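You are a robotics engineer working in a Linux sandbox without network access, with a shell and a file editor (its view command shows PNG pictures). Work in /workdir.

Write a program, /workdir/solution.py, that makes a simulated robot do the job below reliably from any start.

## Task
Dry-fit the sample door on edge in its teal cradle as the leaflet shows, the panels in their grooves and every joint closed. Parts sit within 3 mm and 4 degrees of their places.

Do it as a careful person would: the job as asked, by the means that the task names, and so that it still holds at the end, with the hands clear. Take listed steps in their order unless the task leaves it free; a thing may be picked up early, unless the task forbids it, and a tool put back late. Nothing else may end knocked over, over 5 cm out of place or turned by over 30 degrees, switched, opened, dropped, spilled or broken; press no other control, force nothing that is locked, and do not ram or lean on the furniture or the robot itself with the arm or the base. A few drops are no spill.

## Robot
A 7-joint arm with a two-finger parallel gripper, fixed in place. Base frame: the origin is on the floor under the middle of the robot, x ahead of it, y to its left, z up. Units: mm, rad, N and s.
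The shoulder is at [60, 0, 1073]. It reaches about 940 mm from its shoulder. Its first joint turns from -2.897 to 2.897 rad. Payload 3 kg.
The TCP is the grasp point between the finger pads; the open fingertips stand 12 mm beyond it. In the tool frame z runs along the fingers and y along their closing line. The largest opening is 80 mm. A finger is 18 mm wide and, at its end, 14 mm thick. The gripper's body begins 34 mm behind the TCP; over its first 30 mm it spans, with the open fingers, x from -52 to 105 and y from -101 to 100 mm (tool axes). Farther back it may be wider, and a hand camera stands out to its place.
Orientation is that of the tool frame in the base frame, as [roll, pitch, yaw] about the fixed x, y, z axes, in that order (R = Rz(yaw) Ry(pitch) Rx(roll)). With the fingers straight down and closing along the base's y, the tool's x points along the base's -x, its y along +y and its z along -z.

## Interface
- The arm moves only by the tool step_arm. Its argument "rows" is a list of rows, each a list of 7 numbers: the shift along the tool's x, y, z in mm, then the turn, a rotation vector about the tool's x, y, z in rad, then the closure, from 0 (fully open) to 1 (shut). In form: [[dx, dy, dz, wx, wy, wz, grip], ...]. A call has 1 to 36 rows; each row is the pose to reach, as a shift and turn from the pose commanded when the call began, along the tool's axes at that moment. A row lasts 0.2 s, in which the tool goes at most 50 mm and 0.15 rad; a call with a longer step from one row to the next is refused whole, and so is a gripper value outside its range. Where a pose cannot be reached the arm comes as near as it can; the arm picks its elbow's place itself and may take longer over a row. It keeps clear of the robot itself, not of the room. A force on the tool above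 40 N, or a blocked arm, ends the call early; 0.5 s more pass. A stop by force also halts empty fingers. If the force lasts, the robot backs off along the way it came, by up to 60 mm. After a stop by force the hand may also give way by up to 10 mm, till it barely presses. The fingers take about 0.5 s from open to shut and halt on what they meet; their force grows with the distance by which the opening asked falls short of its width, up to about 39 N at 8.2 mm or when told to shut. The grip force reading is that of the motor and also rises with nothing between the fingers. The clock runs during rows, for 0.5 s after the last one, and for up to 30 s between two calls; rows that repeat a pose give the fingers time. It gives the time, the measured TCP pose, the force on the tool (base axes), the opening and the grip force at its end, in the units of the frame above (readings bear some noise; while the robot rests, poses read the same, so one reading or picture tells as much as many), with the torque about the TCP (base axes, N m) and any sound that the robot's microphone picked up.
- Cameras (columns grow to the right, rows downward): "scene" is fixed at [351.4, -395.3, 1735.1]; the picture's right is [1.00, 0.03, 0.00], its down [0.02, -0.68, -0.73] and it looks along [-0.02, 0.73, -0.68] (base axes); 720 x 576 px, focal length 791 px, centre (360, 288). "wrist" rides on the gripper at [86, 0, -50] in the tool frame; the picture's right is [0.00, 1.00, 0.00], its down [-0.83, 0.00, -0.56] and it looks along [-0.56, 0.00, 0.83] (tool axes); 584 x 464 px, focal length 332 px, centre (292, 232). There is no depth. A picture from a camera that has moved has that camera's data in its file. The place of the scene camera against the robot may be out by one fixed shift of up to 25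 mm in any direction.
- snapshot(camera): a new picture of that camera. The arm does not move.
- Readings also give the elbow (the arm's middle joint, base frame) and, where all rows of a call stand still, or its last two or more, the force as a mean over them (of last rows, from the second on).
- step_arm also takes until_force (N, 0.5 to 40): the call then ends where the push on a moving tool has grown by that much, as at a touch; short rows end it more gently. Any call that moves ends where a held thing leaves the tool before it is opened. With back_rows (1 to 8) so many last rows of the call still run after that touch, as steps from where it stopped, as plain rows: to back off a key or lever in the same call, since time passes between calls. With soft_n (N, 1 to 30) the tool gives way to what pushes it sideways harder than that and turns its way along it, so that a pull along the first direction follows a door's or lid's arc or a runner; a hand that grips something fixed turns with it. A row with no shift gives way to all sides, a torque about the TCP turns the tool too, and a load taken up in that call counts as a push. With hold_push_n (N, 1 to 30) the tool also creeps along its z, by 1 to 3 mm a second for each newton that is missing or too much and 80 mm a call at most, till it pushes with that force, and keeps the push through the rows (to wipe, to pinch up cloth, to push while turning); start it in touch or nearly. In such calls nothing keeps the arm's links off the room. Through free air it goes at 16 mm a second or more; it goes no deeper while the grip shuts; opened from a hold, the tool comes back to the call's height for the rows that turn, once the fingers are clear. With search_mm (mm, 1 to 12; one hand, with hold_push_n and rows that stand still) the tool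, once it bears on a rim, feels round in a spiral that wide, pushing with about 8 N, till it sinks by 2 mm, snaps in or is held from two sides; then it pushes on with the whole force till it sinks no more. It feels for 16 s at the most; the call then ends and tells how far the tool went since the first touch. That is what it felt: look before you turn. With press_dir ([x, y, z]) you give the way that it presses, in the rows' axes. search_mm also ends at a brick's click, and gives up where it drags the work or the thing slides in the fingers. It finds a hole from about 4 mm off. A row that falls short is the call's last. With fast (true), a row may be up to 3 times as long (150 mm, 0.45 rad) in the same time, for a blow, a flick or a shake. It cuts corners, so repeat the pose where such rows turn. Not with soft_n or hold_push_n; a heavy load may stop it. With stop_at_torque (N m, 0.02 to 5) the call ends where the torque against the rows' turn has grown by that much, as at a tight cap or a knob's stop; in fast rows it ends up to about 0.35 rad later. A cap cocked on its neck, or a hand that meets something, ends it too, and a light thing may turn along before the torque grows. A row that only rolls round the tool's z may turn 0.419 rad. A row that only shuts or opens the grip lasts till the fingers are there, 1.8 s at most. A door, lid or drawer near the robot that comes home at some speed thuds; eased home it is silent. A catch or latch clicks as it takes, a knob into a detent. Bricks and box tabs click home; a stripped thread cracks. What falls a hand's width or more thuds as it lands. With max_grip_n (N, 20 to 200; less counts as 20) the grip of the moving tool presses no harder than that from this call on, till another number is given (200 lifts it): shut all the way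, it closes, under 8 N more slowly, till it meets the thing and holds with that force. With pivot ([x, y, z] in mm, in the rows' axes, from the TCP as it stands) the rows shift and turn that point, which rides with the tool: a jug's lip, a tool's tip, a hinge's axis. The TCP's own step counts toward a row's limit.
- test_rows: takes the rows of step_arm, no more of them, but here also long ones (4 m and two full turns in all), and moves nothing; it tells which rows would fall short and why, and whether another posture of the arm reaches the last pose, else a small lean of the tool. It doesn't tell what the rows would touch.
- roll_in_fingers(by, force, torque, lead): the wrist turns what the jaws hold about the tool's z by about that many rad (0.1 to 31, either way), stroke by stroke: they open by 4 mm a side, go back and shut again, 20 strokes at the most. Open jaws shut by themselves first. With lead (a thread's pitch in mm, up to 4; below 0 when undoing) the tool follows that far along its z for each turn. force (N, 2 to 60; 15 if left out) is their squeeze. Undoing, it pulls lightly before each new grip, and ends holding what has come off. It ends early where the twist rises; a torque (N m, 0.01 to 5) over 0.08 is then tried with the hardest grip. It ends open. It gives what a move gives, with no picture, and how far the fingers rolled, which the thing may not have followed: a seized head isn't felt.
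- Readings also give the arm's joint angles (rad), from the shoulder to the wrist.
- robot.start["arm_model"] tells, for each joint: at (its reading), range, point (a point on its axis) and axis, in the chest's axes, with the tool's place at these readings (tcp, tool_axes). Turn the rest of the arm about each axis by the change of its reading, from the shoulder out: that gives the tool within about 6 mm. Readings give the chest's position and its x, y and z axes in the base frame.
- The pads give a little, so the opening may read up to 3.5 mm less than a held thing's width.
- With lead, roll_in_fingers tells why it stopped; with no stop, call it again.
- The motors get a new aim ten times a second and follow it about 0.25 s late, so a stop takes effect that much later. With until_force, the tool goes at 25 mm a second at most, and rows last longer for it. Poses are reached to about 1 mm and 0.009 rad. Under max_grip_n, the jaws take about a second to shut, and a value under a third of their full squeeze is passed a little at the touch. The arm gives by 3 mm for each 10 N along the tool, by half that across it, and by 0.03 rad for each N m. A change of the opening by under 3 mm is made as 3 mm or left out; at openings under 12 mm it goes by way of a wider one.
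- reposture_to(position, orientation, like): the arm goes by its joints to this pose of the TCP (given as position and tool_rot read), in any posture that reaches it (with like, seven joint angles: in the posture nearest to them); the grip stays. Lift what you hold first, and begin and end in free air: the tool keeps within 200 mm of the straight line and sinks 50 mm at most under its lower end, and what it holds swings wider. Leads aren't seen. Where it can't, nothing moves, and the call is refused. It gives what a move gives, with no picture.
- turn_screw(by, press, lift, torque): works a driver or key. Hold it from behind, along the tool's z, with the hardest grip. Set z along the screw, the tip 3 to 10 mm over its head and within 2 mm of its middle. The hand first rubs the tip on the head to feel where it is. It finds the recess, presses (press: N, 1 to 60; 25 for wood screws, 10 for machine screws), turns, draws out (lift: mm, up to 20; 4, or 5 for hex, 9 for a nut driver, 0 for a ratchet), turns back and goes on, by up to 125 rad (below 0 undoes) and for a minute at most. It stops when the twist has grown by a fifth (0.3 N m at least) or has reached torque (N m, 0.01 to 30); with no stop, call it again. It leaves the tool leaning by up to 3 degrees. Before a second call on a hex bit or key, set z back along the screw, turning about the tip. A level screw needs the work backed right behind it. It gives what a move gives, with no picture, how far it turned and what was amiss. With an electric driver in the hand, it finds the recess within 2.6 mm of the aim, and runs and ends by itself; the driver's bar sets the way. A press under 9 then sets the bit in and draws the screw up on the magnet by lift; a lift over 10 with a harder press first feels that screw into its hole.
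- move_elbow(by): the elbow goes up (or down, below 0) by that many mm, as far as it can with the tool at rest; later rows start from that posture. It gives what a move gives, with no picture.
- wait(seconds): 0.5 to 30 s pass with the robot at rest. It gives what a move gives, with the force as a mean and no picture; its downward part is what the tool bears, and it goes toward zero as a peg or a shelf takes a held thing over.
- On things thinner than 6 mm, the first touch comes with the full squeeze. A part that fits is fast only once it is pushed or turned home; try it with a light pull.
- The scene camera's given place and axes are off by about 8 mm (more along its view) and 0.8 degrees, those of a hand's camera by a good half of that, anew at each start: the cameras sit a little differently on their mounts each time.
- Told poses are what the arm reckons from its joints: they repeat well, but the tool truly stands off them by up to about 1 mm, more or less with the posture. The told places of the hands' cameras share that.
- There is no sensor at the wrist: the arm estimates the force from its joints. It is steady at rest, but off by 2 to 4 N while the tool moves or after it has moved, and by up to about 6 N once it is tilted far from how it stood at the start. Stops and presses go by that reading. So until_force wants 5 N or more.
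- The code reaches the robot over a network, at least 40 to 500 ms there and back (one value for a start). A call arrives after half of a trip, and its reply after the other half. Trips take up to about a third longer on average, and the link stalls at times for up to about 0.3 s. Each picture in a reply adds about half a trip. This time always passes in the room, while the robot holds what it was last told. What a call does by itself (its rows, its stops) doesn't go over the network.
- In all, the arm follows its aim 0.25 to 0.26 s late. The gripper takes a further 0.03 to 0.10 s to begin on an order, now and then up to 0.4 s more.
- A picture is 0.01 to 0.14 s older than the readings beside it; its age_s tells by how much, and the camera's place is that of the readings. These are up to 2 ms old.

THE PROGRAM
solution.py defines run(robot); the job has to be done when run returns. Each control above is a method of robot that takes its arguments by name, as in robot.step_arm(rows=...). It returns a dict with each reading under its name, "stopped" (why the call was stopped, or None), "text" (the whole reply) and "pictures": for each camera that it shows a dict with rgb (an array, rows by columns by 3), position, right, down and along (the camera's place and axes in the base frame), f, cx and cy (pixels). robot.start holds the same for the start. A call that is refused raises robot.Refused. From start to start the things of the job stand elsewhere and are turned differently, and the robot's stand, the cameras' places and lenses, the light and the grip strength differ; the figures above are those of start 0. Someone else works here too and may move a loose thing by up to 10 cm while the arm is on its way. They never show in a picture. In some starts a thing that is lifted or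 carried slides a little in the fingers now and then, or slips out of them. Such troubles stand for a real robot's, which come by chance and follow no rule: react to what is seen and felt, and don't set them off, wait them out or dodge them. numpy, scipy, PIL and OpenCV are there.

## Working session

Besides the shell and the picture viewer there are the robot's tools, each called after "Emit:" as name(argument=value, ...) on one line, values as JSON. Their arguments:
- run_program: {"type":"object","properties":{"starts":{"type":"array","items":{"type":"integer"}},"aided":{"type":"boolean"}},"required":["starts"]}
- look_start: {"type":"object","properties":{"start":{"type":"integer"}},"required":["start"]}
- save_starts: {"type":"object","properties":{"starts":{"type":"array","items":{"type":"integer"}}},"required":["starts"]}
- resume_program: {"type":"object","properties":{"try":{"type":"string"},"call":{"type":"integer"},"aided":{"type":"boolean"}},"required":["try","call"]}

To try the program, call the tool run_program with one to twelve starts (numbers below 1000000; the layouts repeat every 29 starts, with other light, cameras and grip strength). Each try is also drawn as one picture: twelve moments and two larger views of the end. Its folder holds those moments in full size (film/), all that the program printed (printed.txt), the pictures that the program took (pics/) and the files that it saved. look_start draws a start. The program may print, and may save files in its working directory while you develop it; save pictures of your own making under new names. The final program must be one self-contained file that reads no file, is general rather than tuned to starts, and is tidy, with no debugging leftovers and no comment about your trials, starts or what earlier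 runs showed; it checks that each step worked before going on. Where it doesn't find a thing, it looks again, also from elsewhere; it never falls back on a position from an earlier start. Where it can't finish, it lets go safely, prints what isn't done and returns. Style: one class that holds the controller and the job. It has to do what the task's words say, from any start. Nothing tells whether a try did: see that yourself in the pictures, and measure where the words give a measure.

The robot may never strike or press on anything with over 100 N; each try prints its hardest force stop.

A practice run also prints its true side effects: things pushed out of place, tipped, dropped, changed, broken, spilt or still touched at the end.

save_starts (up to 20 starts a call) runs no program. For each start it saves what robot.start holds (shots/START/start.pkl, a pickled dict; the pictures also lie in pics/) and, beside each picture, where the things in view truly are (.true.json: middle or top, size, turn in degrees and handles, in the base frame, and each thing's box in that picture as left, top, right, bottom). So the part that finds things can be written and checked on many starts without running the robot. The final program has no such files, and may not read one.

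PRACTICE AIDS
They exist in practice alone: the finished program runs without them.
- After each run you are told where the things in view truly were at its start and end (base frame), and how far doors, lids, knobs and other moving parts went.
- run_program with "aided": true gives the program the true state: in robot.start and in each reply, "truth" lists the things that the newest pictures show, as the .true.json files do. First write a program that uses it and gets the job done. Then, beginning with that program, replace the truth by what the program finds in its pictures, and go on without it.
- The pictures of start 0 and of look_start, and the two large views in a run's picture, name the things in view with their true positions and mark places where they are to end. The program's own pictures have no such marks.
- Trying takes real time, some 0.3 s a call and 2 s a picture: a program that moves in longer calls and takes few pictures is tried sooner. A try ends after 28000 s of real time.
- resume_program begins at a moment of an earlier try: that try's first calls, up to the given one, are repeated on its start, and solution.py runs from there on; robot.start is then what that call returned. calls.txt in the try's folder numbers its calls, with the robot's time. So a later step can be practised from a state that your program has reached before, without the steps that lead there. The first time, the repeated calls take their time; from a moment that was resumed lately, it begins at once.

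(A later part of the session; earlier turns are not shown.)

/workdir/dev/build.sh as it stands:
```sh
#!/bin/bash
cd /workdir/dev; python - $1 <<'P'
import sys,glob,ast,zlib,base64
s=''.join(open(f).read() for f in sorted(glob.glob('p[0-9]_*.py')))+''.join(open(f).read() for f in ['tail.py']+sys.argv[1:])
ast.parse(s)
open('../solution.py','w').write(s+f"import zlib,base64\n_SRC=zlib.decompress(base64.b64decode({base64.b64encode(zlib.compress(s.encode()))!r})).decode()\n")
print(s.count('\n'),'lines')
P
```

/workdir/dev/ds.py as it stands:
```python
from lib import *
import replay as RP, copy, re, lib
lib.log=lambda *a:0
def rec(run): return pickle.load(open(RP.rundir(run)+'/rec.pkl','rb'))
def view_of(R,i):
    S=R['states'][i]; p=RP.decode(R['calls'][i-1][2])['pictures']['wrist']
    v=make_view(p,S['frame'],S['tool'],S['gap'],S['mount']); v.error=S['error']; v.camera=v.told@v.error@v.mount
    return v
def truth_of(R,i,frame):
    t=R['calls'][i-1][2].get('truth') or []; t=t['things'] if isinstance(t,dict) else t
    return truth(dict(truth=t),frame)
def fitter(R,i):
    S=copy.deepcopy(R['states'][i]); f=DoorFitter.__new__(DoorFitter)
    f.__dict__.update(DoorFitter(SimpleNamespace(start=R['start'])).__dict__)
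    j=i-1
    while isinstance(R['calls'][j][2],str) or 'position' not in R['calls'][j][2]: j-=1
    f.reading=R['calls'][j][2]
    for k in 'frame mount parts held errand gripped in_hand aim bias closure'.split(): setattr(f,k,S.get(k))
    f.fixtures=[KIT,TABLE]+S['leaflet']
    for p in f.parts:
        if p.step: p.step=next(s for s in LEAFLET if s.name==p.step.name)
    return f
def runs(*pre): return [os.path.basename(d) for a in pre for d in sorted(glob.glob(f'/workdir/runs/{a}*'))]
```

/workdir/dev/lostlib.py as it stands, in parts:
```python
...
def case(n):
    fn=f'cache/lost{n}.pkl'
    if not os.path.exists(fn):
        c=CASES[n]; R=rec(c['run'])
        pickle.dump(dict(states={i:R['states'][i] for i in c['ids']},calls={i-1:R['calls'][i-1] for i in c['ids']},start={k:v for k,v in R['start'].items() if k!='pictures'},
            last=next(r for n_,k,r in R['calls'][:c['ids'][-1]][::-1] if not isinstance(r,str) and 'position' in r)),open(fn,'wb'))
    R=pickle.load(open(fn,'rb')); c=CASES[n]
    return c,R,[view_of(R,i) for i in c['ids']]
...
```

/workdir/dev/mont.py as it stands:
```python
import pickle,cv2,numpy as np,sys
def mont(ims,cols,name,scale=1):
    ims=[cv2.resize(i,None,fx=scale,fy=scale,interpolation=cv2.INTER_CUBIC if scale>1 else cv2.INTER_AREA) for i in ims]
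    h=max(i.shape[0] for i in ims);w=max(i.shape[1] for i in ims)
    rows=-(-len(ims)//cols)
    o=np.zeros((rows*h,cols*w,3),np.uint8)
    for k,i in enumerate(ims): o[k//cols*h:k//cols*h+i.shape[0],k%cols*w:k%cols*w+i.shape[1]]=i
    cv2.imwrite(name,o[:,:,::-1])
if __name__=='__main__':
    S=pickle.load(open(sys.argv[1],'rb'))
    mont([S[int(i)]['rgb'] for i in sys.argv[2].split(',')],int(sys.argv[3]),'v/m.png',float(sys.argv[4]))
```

```bash
cd /workdir/dev; cat p6_job.py
```

```text
# ---------------------------------------------------------------- the job

TABLE = body("table", np.eye(4))
BOARD_BELOW_SHOULDER = 341.0
SWING_HEIGHT = 100.0
MOST_MOVES = 45
MOST_MISHAPS = 8
SURVEY = [([0, -30, 0], 430, -90, 0), ([-300, -30, 0], 420, -90, 5), ([-300, -60, 0], 400, 150, 30),
          ([-60, -60, 0], 400, 150, 30), ([230, -50, 30], 420, 180, 15)]
SEARCH = [([300, -30, 0], 420, -90, 5), ([0, 90, 0], 380, 180, 25), ([-120, 90, 0], 380, 0, 25),
          ([0, -150, 0], 380, -90, 0), ([-450, 40, 0], 420, -90, 0)]
STILE_SPOTS = [(216, 95), (-230, 105), (200, -135), (-200, -135), (0, -135), (260, -135), (-260, -135)]
RAIL_SPOTS = [(x, -118) for x in (0, 90, -90, 180, 45, -45, 135, -150, 250, -210, 320, -280)]
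END_SPOTS = [(-230, -125), (230, -125), (0, -120), (-380, -125), (380, -125), (-360, 110), (-110, -120), (110, -120), (230, 110)]
FRONT = ([0, 0, 115], 300, -90, -25)
LEAFLET = [SimpleNamespace(name=name, kind=kind, pose=pose) for name, kind, pose in (
    ("bottom stile", "bottom stile", shift(z=STILE_TOP - 22.5)),
    ("left end rail", "end rail", shift(-137.5, 0, MIDDLE)),
    ("left panel", "panel", shift(-68.75, 0, MIDDLE - 0.5)),
    ("mid rail", "mid rail", shift(z=MIDDLE)),
    ("right end rail", "end rail", shift(137.5, 0, MIDDLE) @ turn(z=180)),
    ("right panel", "panel", shift(68.75, 0, MIDDLE - 0.5)),
    ("top stile", "top stile", shift(z=MIDDLE + 77.5)))]
FINISHED = [body(step.kind, shift(0, y, 3) @ step.pose) for step in LEAFLET[:-1] for y in (-4, 4)]


def camera_pose(target, distance, heading, tilt):
    """The tool's pose from which the hand camera looks at the target."""
    return (shift(*target) @ turn(z=heading) @ turn(y=-tilt) @ turn(x=180)
            @ shift(0.561 * distance - 86, 0, 50 - 0.828 * distance))


def in_door(part):
    x, y, z = part.pose[:3, 3]
    return upright(part) and abs(y) < 0.1 * z + 3 and abs(x) < 150


def fallen(part):
    """Whether a stile is not on edge the right way up, or a panel stands in no slot."""
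    if part.kind != "panel":
        return "stile" in part.kind and not upright(part)
    in_stand = any((np.abs(part.pose[:3, 3] - [x, y, 64.5]) < [50, 6, 6]).all() for x, y in PANEL_STANDS)
    return not (in_door(part) or upright(part) and in_stand)


def in_place(part, step):
    """Whether a part sits home; one that is only just put in has to be closer than one that was passed before."""
    limit = 2.6 if part.kind == "panel" else 2.3 if part.step is step else 1.6
    offsets = [apart(part.pose, pose) for pose in same_poses(step.kind, step.pose)]
    return part.kind == step.kind and any(distance < limit and angle < 2.5 for distance, angle in offsets)


def lift_to_clear(kind, pose, others):
    """How far a part has to be above this pose to be free of everything."""
    lifts = np.arange(0, 200, 2.0)
    gaps = clearance([shift(z=z) @ pose for z in lifts], boxes_of([body(kind, np.eye(4))]), boxes_of(others))
    return lifts[gaps < 3].max(initial=0) + 3


def stays_up(start, end):
    """Whether a part that is dragged like this stays on the board, or on the table if it lies there."""
    on_board = [(np.abs(pose[:2, 3]) < limit).all() for pose, limit in ((start, [440, 160]), (end, [425, 145]))]
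    return on_board[1] or not on_board[0] and end[1, 3] > -180


def cheapest(plans):
    return min(filter(None, plans), key=lambda plan: plan.cost, default=None)


class Mishap(Exception):
    """Something did not go as planned; the scene has to be looked over before going on."""


class DoorFitter:
    """Moves the arm, keeps track of the parts and works through the leaflet."""

    def __init__(self, robot):
        self.robot = robot
        self.arm = arm_model(robot.start)
        self.reading = robot.start
        self.frame = np.eye(4)      # the kit frame in the base frame
        self.aim = self.tool        # the tool pose last commanded, in the base frame
        self.mount = np.eye(4)      # the hand camera's mounting error
        self.bias = np.eye(4)       # where the tool truly is, seen from its told pose
        self.closure = 0.0
        self.fixtures = [KIT, TABLE]
        self.parts = []
        self.held = None
        self.errand = None          # the plan by which the held part was taken
        self.gripped = None         # the held part's pose in the tool frame when the fingers shut
        self.in_hand = None         # the same as last measured
        self.misses = []            # tool poses at which a grip has failed

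    # ------------------------------------------------------------ state

    @property
    def tool(self):
        """The tool's pose as the arm tells it."""
        pose = shift(*self.reading["position"])
        pose[:3, :3] = Rotation.from_euler("xyz", self.reading["tool_rot"]).as_matrix()
        return inv(self.frame) @ pose

    @property
    def joints(self):
        return np.array(self.reading["joint angles"])

    @property
    def gap(self):
        return self.reading["finger_gap"]

    def around(self, part=None):
        """All known bodies but this one."""
        return [b for b in self.fixtures + self.parts if b is not part]

    def other_parts(self, part):
        return [other for other in self.parts if other is not part]

    def steps_left(self):
        return [step for step in LEAFLET if not any(part.step is step for part in self.parts)]

    def take_note(self, reply):
        self.reading = reply
        if self.held:
            self.held.pose = self.tool @ self.bias @ self.in_hand
            if self.gap < self.errand.grasp.width - 4:
                part, self.held = self.held, None
                part.pose = self.errand.start.pose
                raise Mishap(f"the {part.kind} slipped out of the fingers")

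    # ------------------------------------------------------------ moving

    def glide(self, goal, pace=25.0, touch=None):
        """Moves the tool straight to the goal, `pace` mm a row; tells whether something stopped it."""
        while True:
            start = self.aim
            twist = to_twist(inv(start) @ self.frame @ goal)
            count = int(max(np.linalg.norm(twist[:3]) / pace, np.linalg.norm(twist[3:]) / 0.08)) + 1
            shares = np.arange(1, min(count, 36) + 1) / count
            rows = [[*(twist * share).tolist(), self.closure] for share in shares]
            self.reading = self.robot.step_arm(rows=rows, **({"until_force": touch} if touch else {}))
            stopped, reached = bool(self.reading["stopped"]), self.frame @ self.tool
            gone = (inv(start) @ reached)[:3, 3] @ twist[:3] / max(twist[:3] @ twist[:3], 1.0)
            self.aim = start @ from_twist(twist * (np.clip(gone, 0, 1) if stopped else shares[-1]))
            if stopped and apart(self.aim, reached)[0] > 2:
                self.aim = reached
            self.take_note(self.reading)
            if stopped and "blocked" in self.reading["stopped"]:
                raise Mishap("the arm was blocked")
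            if stopped or count <= 36:
                return stopped

    def move(self, goal, pace=25.0, touch=None):
        """Glides through what should be free air, and makes sure of getting there."""
        for _ in range(2):
            if self.glide(goal, pace, touch):
                raise Mishap(f"the arm was stopped: {self.reading['stopped']}")
            if apart(self.tool, goal)[0] < 3:
                return
            log("short", to_twist(inv(goal) @ self.tool), self.reading["force"])
            self.aim = self.frame @ self.tool
        raise Mishap("the arm did not get where it was sent")

    def rise(self, height, pace=10.0):
        self.move(shift(z=height) @ inv(self.frame) @ self.aim, pace)

    def set_fingers(self, opening):
        closure = float(np.clip(1 - opening / 80, 0, 1))
        if closure != self.closure:
            self.closure = closure
            self.take_note(self.robot.step_arm(rows=[[0, 0, 0, 0, 0, 0, closure]] * 2))

    def follow(self, poses, joints):
        """Joint angles for poses close to the posture `joints`, or None if one is out of reach; a level hand needs more room."""
        solved, arrived = solve_joints(self.arm, self.frame @ np.array(poses), np.tile(joints, (len(poses), 1)), 24, 0.15)
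        least = LEAST_ROOM * (3 if poses[0][2, 2] > -0.55 else 1)
        return solved if arrived.all() and joint_room(self.arm, solved).min() > least else None

    def has_room(self, tools, margin):
        """For each tool pose, whether the hand and what it holds keep this margin, even if that slides down in the fingers."""
        obstacles = boxes_of(self.around(self.held))
        room = hand_is_clear(tools, self.gap, obstacles, margin)
        for slide in (0, 20) if self.held else ():
            room &= clearance(shift(z=-slide) @ tools @ self.in_hand, boxes_of([body(self.held.kind, np.eye(4))]), obstacles) > margin
        return room

    def headroom(self, pose):
        """How far the tool has to be above this pose to swing freely."""
        heights = max(0.0, SWING_HEIGHT - pose[2, 3]) + np.arange(0, 241, 20.0)
        return heights[self.has_room(np.array([shift(z=z) @ pose for z in heights]), 25).argmax()]

    def swings_clear(self, start, end):
        """Whether the joints can turn evenly from one posture to the other; the arm won't if the tool sinks far."""
        tools, points, _ = forward(self.arm, np.linspace(start, end, 10 + int(25 * np.abs(end - start).max())))
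        return (tools[:, 2, 3].min() > tools[[0, -1], 2, 3].min() - 30 and self.has_room(inv(self.frame) @ tools, 20).all()
                and link_clearance(apply(inv(self.frame), points), boxes_of(self.around(self.held))).min() > 12)

    def find_way(self, start, end):
        """A short and clear way between two postures, if any, that keeps low and over the board."""
        shoulder = apply(inv(self.frame), self.arm.points[0])
        even = np.linspace(start, end, 9)
        tools = inv(self.frame) @ forward(self.arm, even)[0]
        curve, line = tools[:, :3, 3], np.linspace(tools[0, :3, 3], tools[-1, :3, 3], 9)
        hub = [shoulder[0] / 2, -60, shoulder[2] + 150]
        places = [curve + share * (hub - curve) * [0.3, 0.3, 1] for share in (0.15, 0.4, 0.7, 1)]
        places += [line + [0, y, z] for y, z in ((0, 15), (0, 60), (0, 120), (-60, 40))]
        poses = np.tile(tools, (len(places), 1, 1))
        poses[:, :3, 3] = np.concatenate(places)
        stops = solve_joints(self.arm, self.frame @ poses, np.tile(even, (len(places), 1)), 16, 0.1)[0]
        stops = np.vstack([start, end, np.clip(stops, self.arm.low + LEAST_ROOM, self.arm.high - LEAST_ROOM)])
        _, y, z = apply(inv(self.frame), forward(self.arm, (stops[:, None] + stops).reshape(-1, 7) / 2)[0][:, :3, 3]).T
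        risks = (np.maximum(z - 150, 0) + 2 * np.maximum(-150 - y, 0)).reshape(len(stops), -1)
        risks = risks / 2 + (risks.diagonal() + risks.diagonal()[:, None]) / 4
        lengths = (0.3 + np.linalg.norm(stops[:, None] - stops, axis=2)) * (1 + risks / (100 if self.held else 500))
        while True:
            onward, way = dijkstra(lengths, indices=1, return_predecessors=True)[1], [0]
            if onward[0] < 0:
                return None
            while way[-1] != 1:
                way.append(onward[way[-1]])
            blocked = next(((a, b) for a, b in zip(way, way[1:]) if not self.swings_clear(stops[a], stops[b])), None)
            if blocked is None:
                return stops[way[1:]]
            lengths[blocked] = lengths[blocked[::-1]] = 0

    def swing(self, joints, splits=3):
        """Goes to a posture by the joints; if that is refused, in parts, and the shortest of those straight."""
        pose = forward(self.arm, joints[None])[0][0]
        try:
            self.reading = self.robot.reposture_to(
                position=pose[:3, 3].tolist(), like=joints.tolist(),
                orientation=Rotation.from_matrix(pose[:3, :3]).as_euler("xyz").tolist())
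        except self.robot.Refused:
            if splits:
                self.swing((self.joints + joints) / 2, splits - 1)
                self.swing(joints, splits - 1)
            else:
                self.move(inv(self.frame) @ pose)
            return
        astray = self.reading["stopped"] or apart(pose, self.frame @ self.tool)[0] > 3
        self.aim = self.frame @ self.tool if astray else pose
        self.take_note(self.reading)
        if self.reading["stopped"]:
            raise Mishap(f"the arm was stopped: {self.reading['stopped']}")

    def travel(self, goal, joints):
        """Goes to a pose with the given posture: straight up out of tight places, across, and straight down."""
        for extra in (0, 70, 140):
            up, down = self.headroom(self.tool) + extra / 3, self.headroom(goal) + extra
            if up > 1:
                self.rise(up, 25)
            end = solve_joints(self.arm, self.frame @ shift(z=down) @ goal, joints[None], 24, 0.15 * bool(down))[0][0]
            way = self.find_way(self.joints, end)
            if way is not None:
                break
        else:
            raise Mishap("no clear way was found")
        self.bias = np.eye(4)
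        for stop in way:
            for between in np.linspace(self.joints, stop, 2 + int(np.abs(stop - self.joints)[:6].max() / 1.7))[1:]:
                self.swing(between)
        if apart(inv(self.frame) @ self.aim, goal)[0] > 0.5:
            self.move(goal)

    def posture_for(self, poses, obstacles):
        """Joint angles for the last of these tool poses, if the arm can go straight from there to the others."""
        for joints in postures(self.arm, self.frame @ poses[0], self.joints)[:4]:
            path = self.follow(poses, joints)
            if path is not None and link_clearance(apply(inv(self.frame), forward(self.arm, path)[1]), obstacles).min() > 3:
                return path[-1]
        return None

    # ------------------------------------------------------------ looking

    def look(self):
        """A picture from the hand, lined up with the kit and with the bottom stile once that is fitted."""
        view = make_view(self.robot.snapshot(camera="wrist")["pictures"]["wrist"], self.frame, self.tool, self.gap, self.mount)
        fit([view], [body("kit", np.eye(4), FIXED)], self.fixtures[2:] + self.parts, [5, 3, 2, 1.5], settle=True)
        self.bias = inv(view.tool) @ true_tool(view)
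        return view

    def go_to_look(self, target, distance, heading, tilt):
        obstacles = boxes_of(self.around(self.held))
        for turned, tilted in product((0, 25, -25, 50, -50), (0, 12, -12)):
            pose = camera_pose(target, distance, heading + turned, tilt + tilted)
            joints = self.posture_for([pose], obstacles)
            if joints is not None and hand_is_clear(pose, 80, obstacles, 15)[0]:
                self.travel(pose, joints)
                return True
        return False

    def glimpse_kit(self):
        """The kit's rough place and the leaflet from the scene camera; the arm moves aside if it hides the cradle."""
< truncated lines 294-444 >
...   self.hover(plan)
        goal = part.pose @ grasp.pose @ inv(self.bias)
        self.move(shift(*35 * plan.start.way) @ goal)
        self.move(goal, 4, 10)
        self.set_fingers(0)
        log("gap", self.gap, self.reading["grip_force"], self.reading["force"])
        if not -3.5 < self.gap - grasp.width < 2 + 0.8 * apart(grasp.pose, grasp.settled)[1]:
            raise Mishap(f"the fingers missed the {part.kind}")
        offset = to_twist(inv(self.tool @ self.bias) @ part.pose @ grasp.pose) * [1, 0, 1, 0, 1, 0]
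        self.held, self.errand, part.step = part, plan, None
        self.gripped = self.in_hand = from_twist(offset) @ inv(grasp.settled)
        self.held.pose = self.tool @ self.bias @ self.in_hand

    def tool_for(self, pose):
        """The told tool pose that brings the held part to this pose."""
        return pose @ inv(self.in_hand) @ inv(self.bias)

    def lift(self):
        """Lifts the held part free of everything, and makes sure that the pads lie flat on it."""
        self.rise(lift_to_clear(self.held.kind, self.held.pose, self.around(self.held)) + 35, 8)
        log("lifted", self.gap, self.reading["force"])
        if self.gap > self.errand.grasp.width + 2:
            raise Mishap(f"the {self.held.kind} is askew in the fingers")

    def lower(self, pose):
        """Lines the held part up over a pose and lowers it till it bears on something; gives the height that is left."""
        drop = self.held.pose[2, 3] - pose[2, 3]
        self.glide(self.tool_for(shift(z=drop) @ pose), 4, 12)
        self.glide(self.tool_for(shift(z=-7) @ pose), 2 if drop < 30 else 3.5, 10)
        log("lower", self.held.pose[:3, 3] - pose[:3, 3], self.reading["force"], bool(self.reading["stopped"]))
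        return self.held.pose[2, 3] - pose[2, 3]

    def seat(self, pose, entry):
        """Puts the held part down from `entry` mm above; at a groove or slot, it tries a little aside if it stops short.

        A part that stops short all the same, and not by a tenon's length, has shifted in the fingers.
        """
        self.glide(self.tool_for(shift(z=entry + 3) @ pose), 8, 12)
        self.check_hold()
        left, fitting = self.lower(pose), in_door(body(self.held.kind, pose))
        panel = self.held.kind == "panel"
        for x, y in ((0, 1.5), (0, -1.5), (2, 0), (-2, 0), (0, 3), (0, -3), (0, 0)):
            if left > (33 if panel and x else 3.5 if fitting else 22 if panel else np.inf):
                self.rise(12, 5)
                left = self.lower(shift(x, y) @ pose)
        if 7 < left < 11 and fitting:
            raise Mishap(f"the {self.held.kind} would not go in")
        if left > 33:
            raise Mishap(f"something is in the way of the {self.held.kind}")
        self.held.pose = pose

    def nudge(self, pose):
        """Rights the held part, shifts it along the groove and presses it down."""
        self.check_hold()
        self.glide(self.tool_for(shift(self.held.pose[0, 3] - pose[0, 3], 0, 1.5) @ pose), 2, 10)
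        self.lower(pose)

    def release(self, way):
        part, self.held = self.held, None
        top_up(part)
        self.set_fingers(self.errand.grasp.width + 14)
        self.move(shift(*HOVER * way) @ inv(self.frame) @ self.aim, 10)

    def place(self, site):
        """Brings the held part to a site from above and lets go."""
        entry = lift_to_clear(self.held.kind, site.pose, self.around(self.held))
        self.travel(shift(z=entry + 35) @ site.pose @ inv(self.in_hand), site.joints)
        self.check_hold()
        self.seat(site.pose, entry)
        self.release(site.way)

    def transfer(self, plan):
        self.pick(plan)
        self.lift()
        self.misses.pop()
        self.place(plan.end)

    def let_go(self):
        """Frees the hand after a mishap: what it holds goes back where it came from, or else straight down."""
        if not self.held:
            self.set_fingers(min(self.gap + 14, 80))
            self.rise(60)
            return
        try:
            self.lift()
            self.place(self.errand.start)
        except Mishap:
            if self.held:
                self.lower(shift(z=-self.held.pose[2, 3]) @ self.held.pose)
                self.release(-self.tool[:3, 2])

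    # ------------------------------------------------------------ parts that lie

    def plan_parking(self, stile):
        """Plans to put a stile on edge, the right way up, at a free spot."""
        spots = [shift(x, y, 22.5) @ turn(z=yaw + 180 * (stile.pose[0, 0] < 0)) for yaw in (0, 180) for x, y in STILE_SPOTS]
        return self.plan(stile, top_grasps(stile), spots, for_later=True)

    def plan_upending(self, stile):
        """Plans to stand a stile on its end, where the hand can take it by any side."""
        spots = [shift(x, y, 160) @ turn(z=yaw) @ turn(y=end) for (x, y), yaw, end in product(END_SPOTS, range(0, 360, 45), (90, -90))]
        return self.plan(stile, side_grasps(stile, (0, 25, -25), (64, 58), (0, -10, 10)), spots, for_later=True)

    def plan_rail(self, rail):
        """Plans to stand a rail in the groove: at its place if the fingers have room there, else beside it."""
        step = next(step for step in self.steps_left() + LEAFLET if step.kind == rail.kind)
        spots = [shift(x - step.pose[0, 3]) @ step.pose for x in (55 if step.kind == "mid rail" else step.pose[0, 3], 55, -55)]
        standing = [TABLE] + [part for part in self.parts if in_door(part) and part.kind != "bottom stile" and part is not rail]
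        spots = [spot for spot in spots if gap_between([body(rail.kind, spot)], standing) > 10][:1]
        grasps, plans = side_grasps(rail, (40, 30, 48, 20), (45, 50, 40, 55)), []
        for spot, facing in product(spots, (0, 180) if rail.kind == "end rail" else (0,)):
            plan = self.plan(rail, grasps, same_poses(rail.kind, spot @ turn(z=facing)))
            if plan:
                plan.cost += facing / 60
                plans.append(plan)
        return cheapest(plans)

    def plan_stand_up(self, part):
        """Plans the next move towards having a part upright where it is easy to take."""
        if part.kind == "panel":
            spots = [shift(x, y, 64.5) for x, y in PANEL_STANDS]
            spots = [spot for spot in spots if gap_between([body("panel", spot)], self.other_parts(part)) > 10]
            return self.plan(part, scoops(), [pose for spot in spots for pose in same_poses("panel", spot)])
        return self.plan_rail(part) if "rail" in part.kind else self.plan_parking(part) or self.plan_upending(part)

    def handy(self, part, pose):
        """Whether a part that is put down like this can be taken easily when its turn comes."""
        start, part.pose = part.pose, pose
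        if gap_between([part], self.other_parts(part)) < 25:
            plan = None
        elif upright(part):
            plan = self.plan(part, top_grasps(part), extra=FINISHED)
        else:
            plan = self.plan_stand_up(part)
        part.pose = start
        return plan is not None and plan.cost < 5

    def move_aside(self, part):
        """Moves a stile or a lying rail to a free spot; tells whether a way was found."""
        places = product(STILE_SPOTS, [90]) if "stile" in part.kind else product(RAIL_SPOTS, (0, 35, -35))
        spots = [shift(x, y, half[1]) @ turn(z=yaw) @ turn(x=-90) @ inv(frame)
                 for ((x, y), yaw), (frame, half) in product(places, upper_sides(part))]
        if "stile" in part.kind and upright(part):
            plan = self.plan_parking(part)
        else:
            plan = self.plan(part, moving_grasps(part), spots, for_later=True)
        if plan:
            self.transfer(plan)
        return bool(plan)

    def plan_drag(self, part, good):
        """Plans to drag a lying part under the fingertips to a place nearby where `good()` holds."""
        start, obstacles = part.pose, boxes_of(self.around(part))
        own = boxes_of([body(part.kind, np.eye(4))])
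        least = min(clearance(shift(z=3) @ start, own, obstacles)[0], 2.5) - 0.5
        presses = list(islice(filter(None, (self.plan(part, [press]) for press in fingertip_presses(part))), 8))
        moves = sorted(product((25, 50, 90), range(0, 360, 45), (0, 30, -30, 60, -60)), key=lambda m: m[0] + abs(m[2]))
        for distance, heading, yaw in moves if presses and not good() else []:
            step = turn(z=heading)[:3, 0] * distance
            way = np.array([shift(*start[:3, 3] + share * step) @ turn(z=share * yaw) @ shift(*-start[:3, 3]) @ start
                            for share in np.linspace(0, 1, 8)])
            if not stays_up(start, way[-1]) or clearance(shift(z=3) @ way, own, obstacles).min() < least:
                continue
            plan = next((plan for plan in presses if hand_is_clear(way @ plan.grasp.pose, plan.grasp.opening, obstacles).all()
                         and self.follow(way @ plan.grasp.pose, plan.start.joints) is not None), None)
            part.pose = way[-1]
            worthwhile = plan and good()
            part.pose = start
            if worthwhile:
                plan.target = way[-1]
                return plan
        return None

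    def drag(self, plan):
        part, press = plan.part, plan.grasp.pose
        log("drag", part.kind, part.pose[:3, 3], plan.target[:3, 3], apart(part.pose, plan.target), plan.grasp.opening, plan.grasp.cost)
        self.hover(plan)
        self.move(shift(z=12) @ part.pose @ press)
        if not self.glide(shift(z=-8) @ part.pose @ press, 2, 7):
            raise Mishap(f"the fingers missed the {part.kind}")
        depth = (self.tool - part.pose @ press)[2, 3] - 4.5
        self.glide(shift(z=depth) @ part.pose @ press, 2)
        self.glide(shift(z=depth) @ plan.target @ press, 4)
        log("dragged", depth, self.reading["force"], self.reading["stopped"])
        part.pose = plan.target
        self.misses.pop()
        self.rise(45)
        self.survey()

    def fetch(self, parts):
        """Makes one of these parts easier to grip, by moving it or what is in its way; tells whether that could be done."""
        nearby = [p for p in self.parts if all(p is not part for part in parts) and gap_between([p], parts) < 60]
        free = [part for part in parts + nearby if part.kind != "panel" and not in_door(part)
                and not self.covered(part) and (self.shut_in(part) or not self.handy(part, part.pose))]
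        if any(self.move_aside(part) for part in free):
            return True
        for part in free:
            plan = self.plan_drag(part, lambda: self.plan(part, easy_grasps(part)))
            if plan:
                self.drag(plan)
                return True
        return False

    def shut_in(self, part):
        """Whether a loose stile or rail is in the door's way, or the door would leave the arm no easy way to it."""
        if in_door(part) or part.kind == "panel":
            return False
        grasps = [grasp for grasp in moving_grasps(part) if grasp.cost < 7]
        return gap_between([part], FINISHED) < 0 or not self.plan(part, grasps, extra=FINISHED)

    def covered(self, part):
        others = [p for p in self.parts if p is not part and p.pose[2, 3] > part.pose[2, 3] + 3]
        return bool(others) and gap_between([body(part.kind, shift(z=12) @ part.pose)], others) < -3

    def stand_up(self, parts):
        """Stands one of these parts up, or else works towards that; tells whether anything could be done."""
        plan = cheapest(self.plan_stand_up(part) for part in parts if not self.covered(part))
        if plan:
            self.transfer(plan)
        return bool(plan) or self.fetch(parts)

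    # ------------------------------------------------------------ the steps

    def put_in(self, step, part):
        """Brings an upright part to its place from above, if it can be gripped; one that is nearly there first gets a nudge."""
        targets = sorted(same_poses(step.kind, step.pose), key=lambda pose: apart(pose, part.pose)[1])
        offset = np.abs(part.pose - step.pose)[:3, 3]
        part.nudged = not part.nudged and (offset < [7, 15, 3]).all() and apart(part.pose, targets[0])[1] < 10
        plan = self.plan(part, top_grasps(part), targets[:1] if part.nudged else targets)
        if plan and part.nudged:
            self.pick(plan)
            self.misses.pop()
            self.nudge(plan.end.pose)
            self.release(plan.end.way)
        elif plan:
            self.transfer(plan)
        return bool(plan)

    def advance(self, step):
        """Makes one move towards having this step done; what has fallen over is set up first, while the door is low."""
        if any(self.stand_up([part]) for part in filter(fallen, self.parts)):
            self.survey()
            return
        parts = [part for part in self.parts if part.kind == step.kind and not part.step]
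        early = [part for part in self.parts if step is not LEAFLET[0] or gap_between([part], FINISHED) < 0]
        if step is not LEAFLET[-1] and any(self.shut_in(part) and self.fetch([part]) for part in early):
            return
        standing = sorted(filter(upright, parts), key=lambda part: apart(part.pose, step.pose)[0])
        lids = [part for part in self.parts if part.kind == "top stile" and in_door(part)]
        if not parts:
            raise Mishap(f"no {step.kind} is to be seen")
        if lids and step is not LEAFLET[-1]:
            if not self.move_aside(lids[0]):
                raise Mishap("the top stile can't be taken off again")
        elif not (any(self.put_in(step, part) for part in standing) or self.stand_up(parts)):
            raise Mishap(f"no {step.kind} can be gripped")
        if not self.inspect():
            raise Mishap("a part of the door is not where it was put")

    def work(self):
        """Works through the leaflet; after a mishap it frees the hand and looks everything over before going on."""
        mishaps, upset = 0, False
        for _ in range(MOST_MOVES):
            try:
                if upset:
                    self.let_go()
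                if not self.parts:
                    self.find_kit()
                elif upset:
                    self.survey()
                upset = False
                if not self.steps_left() or mishaps > MOST_MISHAPS:
                    break
                log("STEP", self.steps_left()[0].name)
                self.advance(self.steps_left()[0])
            except Mishap as mishap:
                print(f"Mishap: {mishap}.")
                log("MISHAP", mishap)
                mishaps, upset = mishaps + 1, True
        if upset:
            with suppress(Mishap):
                self.let_go()
        left = ", ".join(step.name for step in self.steps_left())
        print(f"Not done: {left}." if left else "The door is dry-fitted.")
        log("END", left, mishaps)


def run(robot):
    DoorFitter(robot).work()
```

```bash
cd /workdir/dev; sed -n 290,448p p6_job.py; ps aux | grep python | head
```

```text
        return False

    def glimpse_kit(self):
        """The kit's rough place and the leaflet from the scene camera; the arm moves aside if it hides the cradle."""
        shoulder, picture = self.arm.points[0], self.robot.start["pictures"]["scene"]
        for aside in (-0.5, 1.0, -0.5):
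            scene = make_view(picture, np.eye(4))
            score, rough = find_cradle(scene, shoulder, shoulder[2] - BOARD_BELOW_SHOULDER)
            if score > 0.3:
                kit = body("kit", rough, [20, 20, 15, 1, 1, 3])
                fit([scene], [kit], [], [12, 9, 7, 5, 3, 2, 1.5])
                scene.camera = inv(kit.pose) @ scene.camera
                self.frame, self.fixtures = rough, [KIT, TABLE, find_leaflet([scene], [KIT])]
                return
            self.rise(max(0.0, shoulder[2] + 100 - self.aim[2, 3]), 25)
            self.swing(self.joints + [aside, 0, 0, 0, 0, 0, 0])
            picture = self.robot.snapshot(camera="scene")["pictures"]["scene"]
        raise Mishap("the cradle is not to be seen")

    def find_kit(self):
        """Sets the kit frame and the hand camera's mounting from a round of pictures, and finds the parts in them."""
        self.glimpse_kit()
        shots = [(self.robot.snapshot(camera="wrist")["pictures"]["wrist"], self.frame @ self.tool)
                 for spot in SURVEY if self.go_to_look(*spot)]
        if not shots:
            raise Mishap("the kit is out of reach")
        mount = mount_from_pads([make_view(picture, np.eye(4), tool) for picture, tool in shots])
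        views = [make_view(picture, np.eye(4), tool, 80, mount) for picture, tool in shots]
        rough = find_cradle(views[0], self.arm.points[0], self.frame[2, 3])[1]
        kit = body("kit", rough, [20, 20, 10, 0.01, 0.01, 3])
        fit(views[:1], [kit], [], [10, 7, 5, 3])
        fit(views, [kit], [], [12, 9, 6])
        fit(views, [kit], [], [6, 5, 4, 3, 2, 1.5, 1.5], settle=True, mounting=True)
        log("kit", edge_support(views, kit, []), to_twist(views[0].mount), self.fixtures[2])
        if edge_support(views, kit, [])[0] < 0.45:
            raise Mishap("the cradle could not be measured")
        self.frame, self.mount = kit.pose, views[0].mount
        for view in views:
            view.told, view.tool, view.camera = (inv(self.frame) @ p for p in (view.told, view.tool, view.camera))
        self.take_stock(views)

    def take_stock(self, views):
        """Finds the parts outside the door anew, looking from further places while some are missing."""
        fitted = [part for part in self.parts if in_door(part)]
        last_seen = [part for part in self.parts if not in_door(part)]
        found = find_parts(views, fitted, last_seen, 0.55)
        if len(fitted + found) < len(LEAFLET):
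            views, found = views + [self.look() for spot in SEARCH if self.go_to_look(*spot)], []
            for least in (0.6, 0.52, 0.45):
                found += find_parts(views, fitted + found, last_seen, least, anywhere=True)
        refine(views, found, fitted)
        name_parts(views, found, fitted)
        self.parts = fitted + found
        log("stock", self.parts)

    def survey(self):
        """Looks the whole board over."""
        self.inspect()
        self.take_stock([self.look() for spot in SURVEY if self.go_to_look(*spot)])
        if any(in_door(part) and not part.step for part in self.parts):
            self.inspect()

    def neighbours(self, part):
        """The bodies that may hide this part."""
        return [b for b in self.around(part) if b is not TABLE]

    def check_hold(self):
        """Measures how the part sits in the fingers."""
        view = self.look()
        self.held.pose = true_tool(view) @ self.gripped
        found = fit_in_hand(view, self.held, self.errand.grasp, self.neighbours(self.held))
        log("hold", found.kind, found.support, to_twist(inv(true_tool(view)) @ found.pose @ inv(self.gripped)), found.pose[:3, 3])
        if found.support > 0.4:
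            self.in_hand = inv(true_tool(view)) @ found.pose
        self.held.pose = true_tool(view) @ self.in_hand

    def inspect(self):
        """Measures the door's parts from the front; forgets those that have gone and tells whether all were there."""
        self.set_fingers(80)
        self.go_to_look(*FRONT)
        view = self.look()
        fitted = [part for part in self.parts if in_door(part)]
        for part in fitted:
            height = next(step.pose[2, 3] for step in LEAFLET if step.kind == part.kind)
            part.pose = shift(part.pose[0, 3], 0, height) @ turn(z=180 * (part.pose[0, 0] < 0))
        for part in sorted(fitted, key=lambda part: -part.pose[2, 3]):
            closed = any(other is not part and abs(other.pose[2, 3] - LEAFLET[-1].pose[2, 3]) < 1.5 for other in fitted)
            found = fit_in_door(view, part, self.neighbours(part), 0.35 if closed else 0.55)
            part.pose = found.pose
            part.step = next((step for step in LEAFLET if in_place(part, step)), None)
            log("inspect", part.kind, found.support, found.pose[:3, 3], np.degrees(np.arccos(min(1, found.pose[2, 2]))), bool(part.step))
            if found.support < 0.35:
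                self.parts = self.other_parts(part)
        return all(any(part is other for other in self.parts) for part in fitted)

    # ------------------------------------------------------------ picking and placing

    def plan(self, part, grasps, targets=None, extra=(), for_later=False):
        """The cheapest grasp that works where the part is and at one of the target poses, or None.

        `for_later` asks for a target from which the part is easy to take again.
        """
        others = self.around(part) + list(extra)
        obstacles, places = boxes_of(others), np.array([part.pose, *(targets or [])])
        lift = cache(lambda i: max(HOVER, lift_to_clear(part.kind, places[i], others) + 35))
        reachable, awkward = {}, {}

        def access(i, hold, opening, grips):
            tool = places[i] @ hold
            way = way_out(tool, opening, obstacles, boxes_of([body(part.kind, places[i])]) if grips else None)
            if way is None:
                return None
            key = (*np.round(tool[:3, :3].ravel() * 20), *np.round(tool[:3, 3] / 10), way[2] == 1)
            if key not in reachable:
                offsets = [(0, 0, 0), HOVER * way, (0, 0, lift(i) / 2), (0, 0, lift(i))]
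                reachable[key] = self.posture_for([shift(*offset) @ tool for offset in offsets], obstacles)
            return None if reachable[key] is None else SimpleNamespace(pose=places[i], joints=reachable[key], way=way)

        def cost(grasp):
            return grasp.cost + 2 * sum(max(apart(miss, part.pose @ grasp.pose)) < 8 for miss in self.misses)

        for grasp in sorted((grasp for grasp in grasps if points_down(part.pose @ grasp.pose)), key=cost):
            choices = [i for i in np.flatnonzero(points_down(places @ grasp.settled)) if i and not awkward.get(i)]
            start = (choices or targets is None) and access(0, grasp.pose, grasp.opening, grasp.width > 0)
            if start and targets is None:
                return SimpleNamespace(part=part, grasp=grasp, cost=cost(grasp), start=start, end=None)
            for i in choices if start else []:
                end = access(i, grasp.settled, grasp.width + 14, True)
                if end and for_later and i not in awkward:
                    awkward[i] = not self.handy(part, places[i])
                if end and not awkward.get(i):
                    return SimpleNamespace(part=part, grasp=grasp, cost=cost(grasp), start=start, end=end)
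        return None

    def hover(self, plan):
        """Goes close to a part, measures it from there and sets the fingers."""
        part, tool = plan.part, plan.part.pose @ plan.grasp.pose
        self.set_fingers(80)
        self.travel(shift(*HOVER * plan.start.way) @ tool, plan.start.joints)
        sigma, guesses = [0.2 if in_door(part) else 2, 2, 0.4, 1, 0.4, 2], [part.pose]
        if not upright(part):
            vertical = np.abs(part.pose[2, :3])
            sigma, guesses = np.r_[3 - 1.5 * vertical, 2 + vertical], [shift(*d * tool[:3, 1]) @ part.pose for d in (0, -7, 7)]
        found = best_fit([self.look()], part.kind, guesses, self.neighbours(part), sigma, (8, 6, 4, 3, 2, 1.5))
        log("hover", part.kind, found.support, to_twist(inv(part.pose) @ found.pose), found.pose[:3, 3])
        self.misses.append(tool)
        if found.support < 0.4:
            raise Mishap(f"the {part.kind} is no longer where it was")
        part.pose = plan.start.pose = found.pose
        self.set_fingers(plan.grasp.opening)

    def pick(self, plan):
        part, grasp = plan.part, plan.grasp
        log("pick", part.kind, grasp.cost, grasp.opening, part.pose[:3, 3], to_twist(grasp.pose), plan.end.pose[:3, 3], apart(grasp.pose, grasp.settled)[1])
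        self.hover(plan)
        goal = part.pose @ grasp.pose @ inv(self.bias)
        self.move(shift(*35 * plan.start.way) @ goal)
        self.move(goal, 4, 10)
        self.set_fingers(0)
agent    10333  0.0  0.0   4320  2620 ?        S    20:49   0:00 grep python
```

```bash
cd /workdir/dev; cat tl2.py; cat s1.txt; echo ---; cat s2.txt; cat tail.py
```

```text
from lostlib import *
for n in map(int,sys.argv[1:]):
    c,R,V=case(n); S0=R['states'][c['ids'][0]]; t=time.time()
    P=copy.deepcopy(S0['parts']); fitted=[p for p in P if in_door(p)]; last=[p for p in P if not in_door(p)]
    F=find_parts(V[:5],fitted,last,.55); k=len(F)
    if len(F+fitted)<7: F=find_parts(V,fitted,last,.6,True)
    for least in (.52,.45): F+=find_parts(V,fitted+F,last,least,True)
    name_parts(V,F,fitted)
    s=''
    for j,f in enumerate(F):
        d,tr=min([(np.linalg.norm(f.pose[:3,3]-t_[1]),t_) for t_ in c['truth'] if f.kind.split()[-1] in t_[0]]+[(999,None)],key=lambda a:a[0])
        if c['truth'] and (d>3 or 'rail' in f.kind and tr[0]!=f.kind) or j>=k or 'stile' in f.kind and not upright(f): s+=f" | {f.kind}{f.pose[:3,3].round()} z{f.pose[:3,2].round(1)} d{d:.0f} s{f.support:.2f} {tr and tr[0]}"
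    print(n,c['kind'],len(fitted)+len(F),f'{time.time()-t:.0f}s',s,flush=True)
    pickle.dump(fitted+F,open(f'cache/found{n}.pkl','wb'))
0 panel 7 6s 
2 bottom stile 7 12s 
4 mid rail 7 1s 
---
1 end rail 7 2s 
3 panel 7 9s  | panel[83. 62. 31.] z[-0.  -0.9  0.5] d2 s0.63 door panel


# ---- development only
import pickle, time, traceback
_T0 = time.time(); _N = [0]
def _fmt(a):
    if isinstance(a, SimpleNamespace): return a.kind[:3] + _fmt(a.pose[:3, 3].round()) + (f"{a.support:.2f}" if hasattr(a, "support") else "")
    if isinstance(a, np.ndarray) and a.shape == (6,): a = a * [1, 1, 1, 57.3, 57.3, 57.3]
    if isinstance(a, (list, tuple, np.ndarray)): return "[" + " ".join(_fmt(x) for x in a) + "]"
    if isinstance(a, (float, np.floating)): return f"{a:.2f}".rstrip("0").rstrip(".") if abs(a) < 1 else f"{a:.1f}".rstrip("0").rstrip(".")
    return str(a)
_LOG = []
def log(*a):
    _LOG.append(f"{_N[0]} " + " ".join(_fmt(x) for x in a))
    if globals().get("VERBOSE"): print(_LOG[-1], flush=True)
class _Rec:
    def __init__(s, robot):
        s.robot, s.Refused, s.start, s.calls = robot, robot.Refused, robot.start, []
    def __getattr__(s, name):
        def call(**k):
            _N[0] += 1
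            try: r = getattr(s.robot, name)(**k)
            except s.Refused as e:
                s.calls.append((name, k, str(e))); log("REFUSED", name, str(e)[:200]); raise
            c = dict(r)
            if c.get("pictures"): c["pictures"] = {n: dict(p, rgb=cv2.imencode(".png", p["rgb"])[1]) for n, p in c["pictures"].items()}
            s.calls.append((name, k, c)); return r
        return call
_run = run
_ch = DoorFitter.check_hold
def _check_hold(self):
    if DEV_SCENE: self.robot.snapshot(camera="scene")
    return _ch(self)
DoorFitter.check_hold = _check_hold
DEV_SCENE = False
import copy, sys
_STATES = {}
def _state(f, where):
    return copy.deepcopy(dict(where=where, frame=f.frame, mount=f.mount, parts=f.parts, held=f.held, errand=f.errand, gripped=f.gripped, in_hand=f.in_hand,
                              leaflet=f.fixtures[2:], tool=f.tool, gap=f.gap, joints=f.joints, aim=f.aim, bias=f.bias, closure=f.closure))
_look = DoorFitter.look
def _looked(self):
    view = _look(self)
    _STATES[_N[0]] = dict(_state(self, sys._getframe(1).f_code.co_name), error=view.error)
    return view
DoorFitter.look = _looked
def run(robot):
    rec = _Rec(robot)
    try: _run(rec)
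    except Exception: log(traceback.format_exc())
    finally:
        pickle.dump(dict(start=rec.start, calls=rec.calls, source=_SRC, states=_STATES), open("rec.pkl", "wb"))
        open("log.txt", "w").write("\n".join(_LOG) + "\n")
        print("calls", _N[0], "real", round(time.time() - _T0), "|", _LOG[-1][-150:])
```

```bash
cd /workdir/dev; sed -i 's/^MOST_MISHAPS = 8/MOST_MISHAPS = 10/' p6_job.py; ./build.sh; grep -c "x_pan\|INJECT" ../solution.py; sleep 420; cat s1.txt s2.txt | sort -n
```

```text
1720 lines
0
0 panel 7 6s 
1 end rail 7 2s 
2 bottom stile 7 12s 
3 panel 7 9s  | panel[83. 62. 31.] z[-0.  -0.9  0.5] d2 s0.63 door panel
4 mid rail 7 1s 
5 end rail 7 25s  | end rail[ 24. -38.  32.] z[-1.  -0.1  0. ] d1 s0.83 end rail
6 top stile 7 11s  | top stile[127.  96.   9.] z[-0.  1.  0.] d1 s0.86 door stile
7 end rail 7 6s 
8 mid rail 7 6s 
9 top stile 7 0s 
10 end rail 6 70s 
11 panel 6 66s  | panel[326.  11.  28.] z[ 1. -0.  0.] d1 s0.78 door panel
12 top stile 6 69s 
13 bottom stile 7 16s  | bottom stile[  23. -102.   10.] z[ 0.1 -1.   0. ] d1 s0.80 door stile
14 panel 6 178s  | end rail[-138.   -0.   74.] z[-0. -0.  1.] d1 s0.69 end rail | panel[284.  -2.  67.] z[-0.  -0.9  0.5] d1 s0.72 door panel | mid rail[-229. -139.   23.] z[0.3 0.9 0. ] d1 s0.66 mid rail
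15 end rail 6 178s  | end rail[ -37. -113.    9.] z[-1.  -0.2  0. ] d1 s0.71 end rail | panel[284. -12.  38.] z[-0. -1.  0.] d1 s0.73 door panel | mid rail[-229. -139.   23.] z[-0.3 -0.9  0. ] d1 s0.67 mid rail | end rail[-135.    7.   74.] z[-0.   0.1  1. ] d1 s0.66 end rail
17 end rail 7 6s 
19 top stile 7 5s 
21 panel 7 9s  | panel[67. 23. 83.] z[ 0.9 -0.   0.3] d1 s0.88 door panel
23 panel 7 30s  | top stile[218.  96.  21.] z[0. 0. 1.] d2 s0.68 door stile
25 end rail 7 1s 
27 end rail 7 4s 
29 panel 7 6s  | panel[159. -29.  63.] z[-1.  0.  0.] d1 s0.82 door panel
31 top stile 7 4s 
33 panel 7 6s  | panel[270.   4.  39.] z[-0.  1.  0.] d1 s0.77 door panel
35 end rail 7 1s 
37 top stile 7 8s  | top stile[137.  99.   8.] z[-0.1  1.   0. ] d2 s0.81 door stile
39 panel 7 51s  | top stile[238.  95.  21.] z[0. 0. 1.] d21 s0.56 door stile
41 top stile 7 4s 
43 panel 7 0s 
```

```bash
cd /workdir/dev; cat lostlib.py; python - <<'P'
from lostlib import *
for n in (10,11,12,14,15,16,39):
    c,R,V=case(n)
    print(n,c['run'] if 'run' in c else c.keys(),c['kind'],c['ids'])
    for t in c['truth'] or []: print('   ',t[0],np.round(t[1]))
P
```

```text
from ds import *
from mont import mont
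CASES=pickle.load(open('cache/lost.pkl','rb'))
def case(n):
    fn=f'cache/lost{n}.pkl'
    if not os.path.exists(fn):
        c=CASES[n]; R=rec(c['run'])
        pickle.dump(dict(states={i:R['states'][i] for i in c['ids']},calls={i-1:R['calls'][i-1] for i in c['ids']},start={k:v for k,v in R['start'].items() if k!='pictures'},
            last=next(r for n_,k,r in R['calls'][:c['ids'][-1]][::-1] if not isinstance(r,str) and 'position' in r)),open(fn,'wb'))
    R=pickle.load(open(fn,'rb')); c=CASES[n]
    return c,R,[view_of(R,i) for i in c['ids']]
def crop(v,p,im=None,half=110,size=250):
    u=project(v,[p])[0]; d=apply(inv(v.camera),p)[2]; h=half*v.focal/d
    im=v.image.clip(0,255).astype(np.uint8) if im is None else im; s=im.shape[1]/v.image.shape[1]
    M=np.array([[size/2/h/s,0,size/2-u[0]*size/2/h],[0,size/2/h/s,size/2-u[1]*size/2/h]])
    return cv2.warpAffine(im,M,(size,size),flags=cv2.INTER_AREA)
def label(im,t): return cv2.putText(np.ascontiguousarray(im),str(t),(3,14),0,.5,(255,255,0))
def known_of(c,R):
    S=R['states'][c['ids'][-1]]; S0=R['states'][c['ids'][0]]
    P=[p for p in S0['parts'] if not c['truth'] or any(np.linalg.norm(p.pose[:3,3]-t[1])<5 for t in c['truth'])]
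    return copy.deepcopy(P),S['leaflet']
10 018_start0 end rail [72, 74, 76, 78, 80, 82, 84, 86, 89, 92]
    door stile [-0. -0. 32.]
    door stile [217.  95.  23.]
    end rail [-419.  -35.    9.]
    mid rail [-217. -151.    9.]
    end rail [-464. -420. -723.]
    door panel [310. -60.  65.]
    door panel [310.  50.  65.]
11 018_start0 panel [214, 216, 218, 220, 222, 224, 226, 228, 231, 234]
    door stile [-0. -0. 32.]
    door stile [217.  95.  23.]
    end rail [-138.    0.  110.]
    mid rail [  1.   0. 111.]
    end rail [-464. -420. -723.]
    door panel [327.  11.  29.]
    door panel [-71.  -0. 109.]
12 018_start0 top stile [255, 257, 259, 261, 263, 265, 267, 269, 272, 275]
    door stile [-0. -0. 32.]
    door stile [189.  87.  23.]
    end rail [-138.    0.  110.]
    mid rail [  1.   0. 111.]
    end rail [-464. -420. -723.]
    door panel [327.  11.  29.]
    door panel [-71.  -0. 109.]
14 018_start1 panel [201, 203, 205, 207, 209, 211, 213, 215, 217, 219]
    door stile [  23. -492. -677.]
    door stile [218.  96.  22.]
    end rail [-137.   -0.   74.]
    mid rail [-228. -140.   22.]
    end rail [-301.    4.    9.]
    door panel [311. -62.  64.]
    door panel [284.  -3.  67.]
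15 018_start1 end rail [279, 281, 283, 285, 287, 289, 291, 293, 295, 297]
    door stile [  23. -492. -677.]
    door stile [218.  96.  22.]
    end rail [-135.    6.   74.]
    mid rail [-228. -140.   22.]
    end rail [ -37. -113.    9.]
    door panel [-44.   2.  74.]
    door panel [284. -12.  38.]
16 018_start1 top stile [360, 362, 364, 366, 368, 370, 372, 374, 376, 378]
    door stile [  23. -492. -677.]
    door stile [197.  93.  22.]
    end rail [-135.    6.   74.]
    mid rail [-228. -140.   22.]
    end rail [137.  -0.  74.]
    door panel [-48.  73.  21.]
    door panel [284. -12.  38.]
39 018_start4 panel [92, 94, 96, 98, 100]
    door stile [-1.  0. 33.]
    door stile [217.  95.  23.]
    end rail [-258. -120.   10.]
    mid rail [-336. -148.   10.]
    end rail [-138.    0.  111.]
    door panel [310. -61.  65.]
    door panel [ 28. 111.  32.]
```

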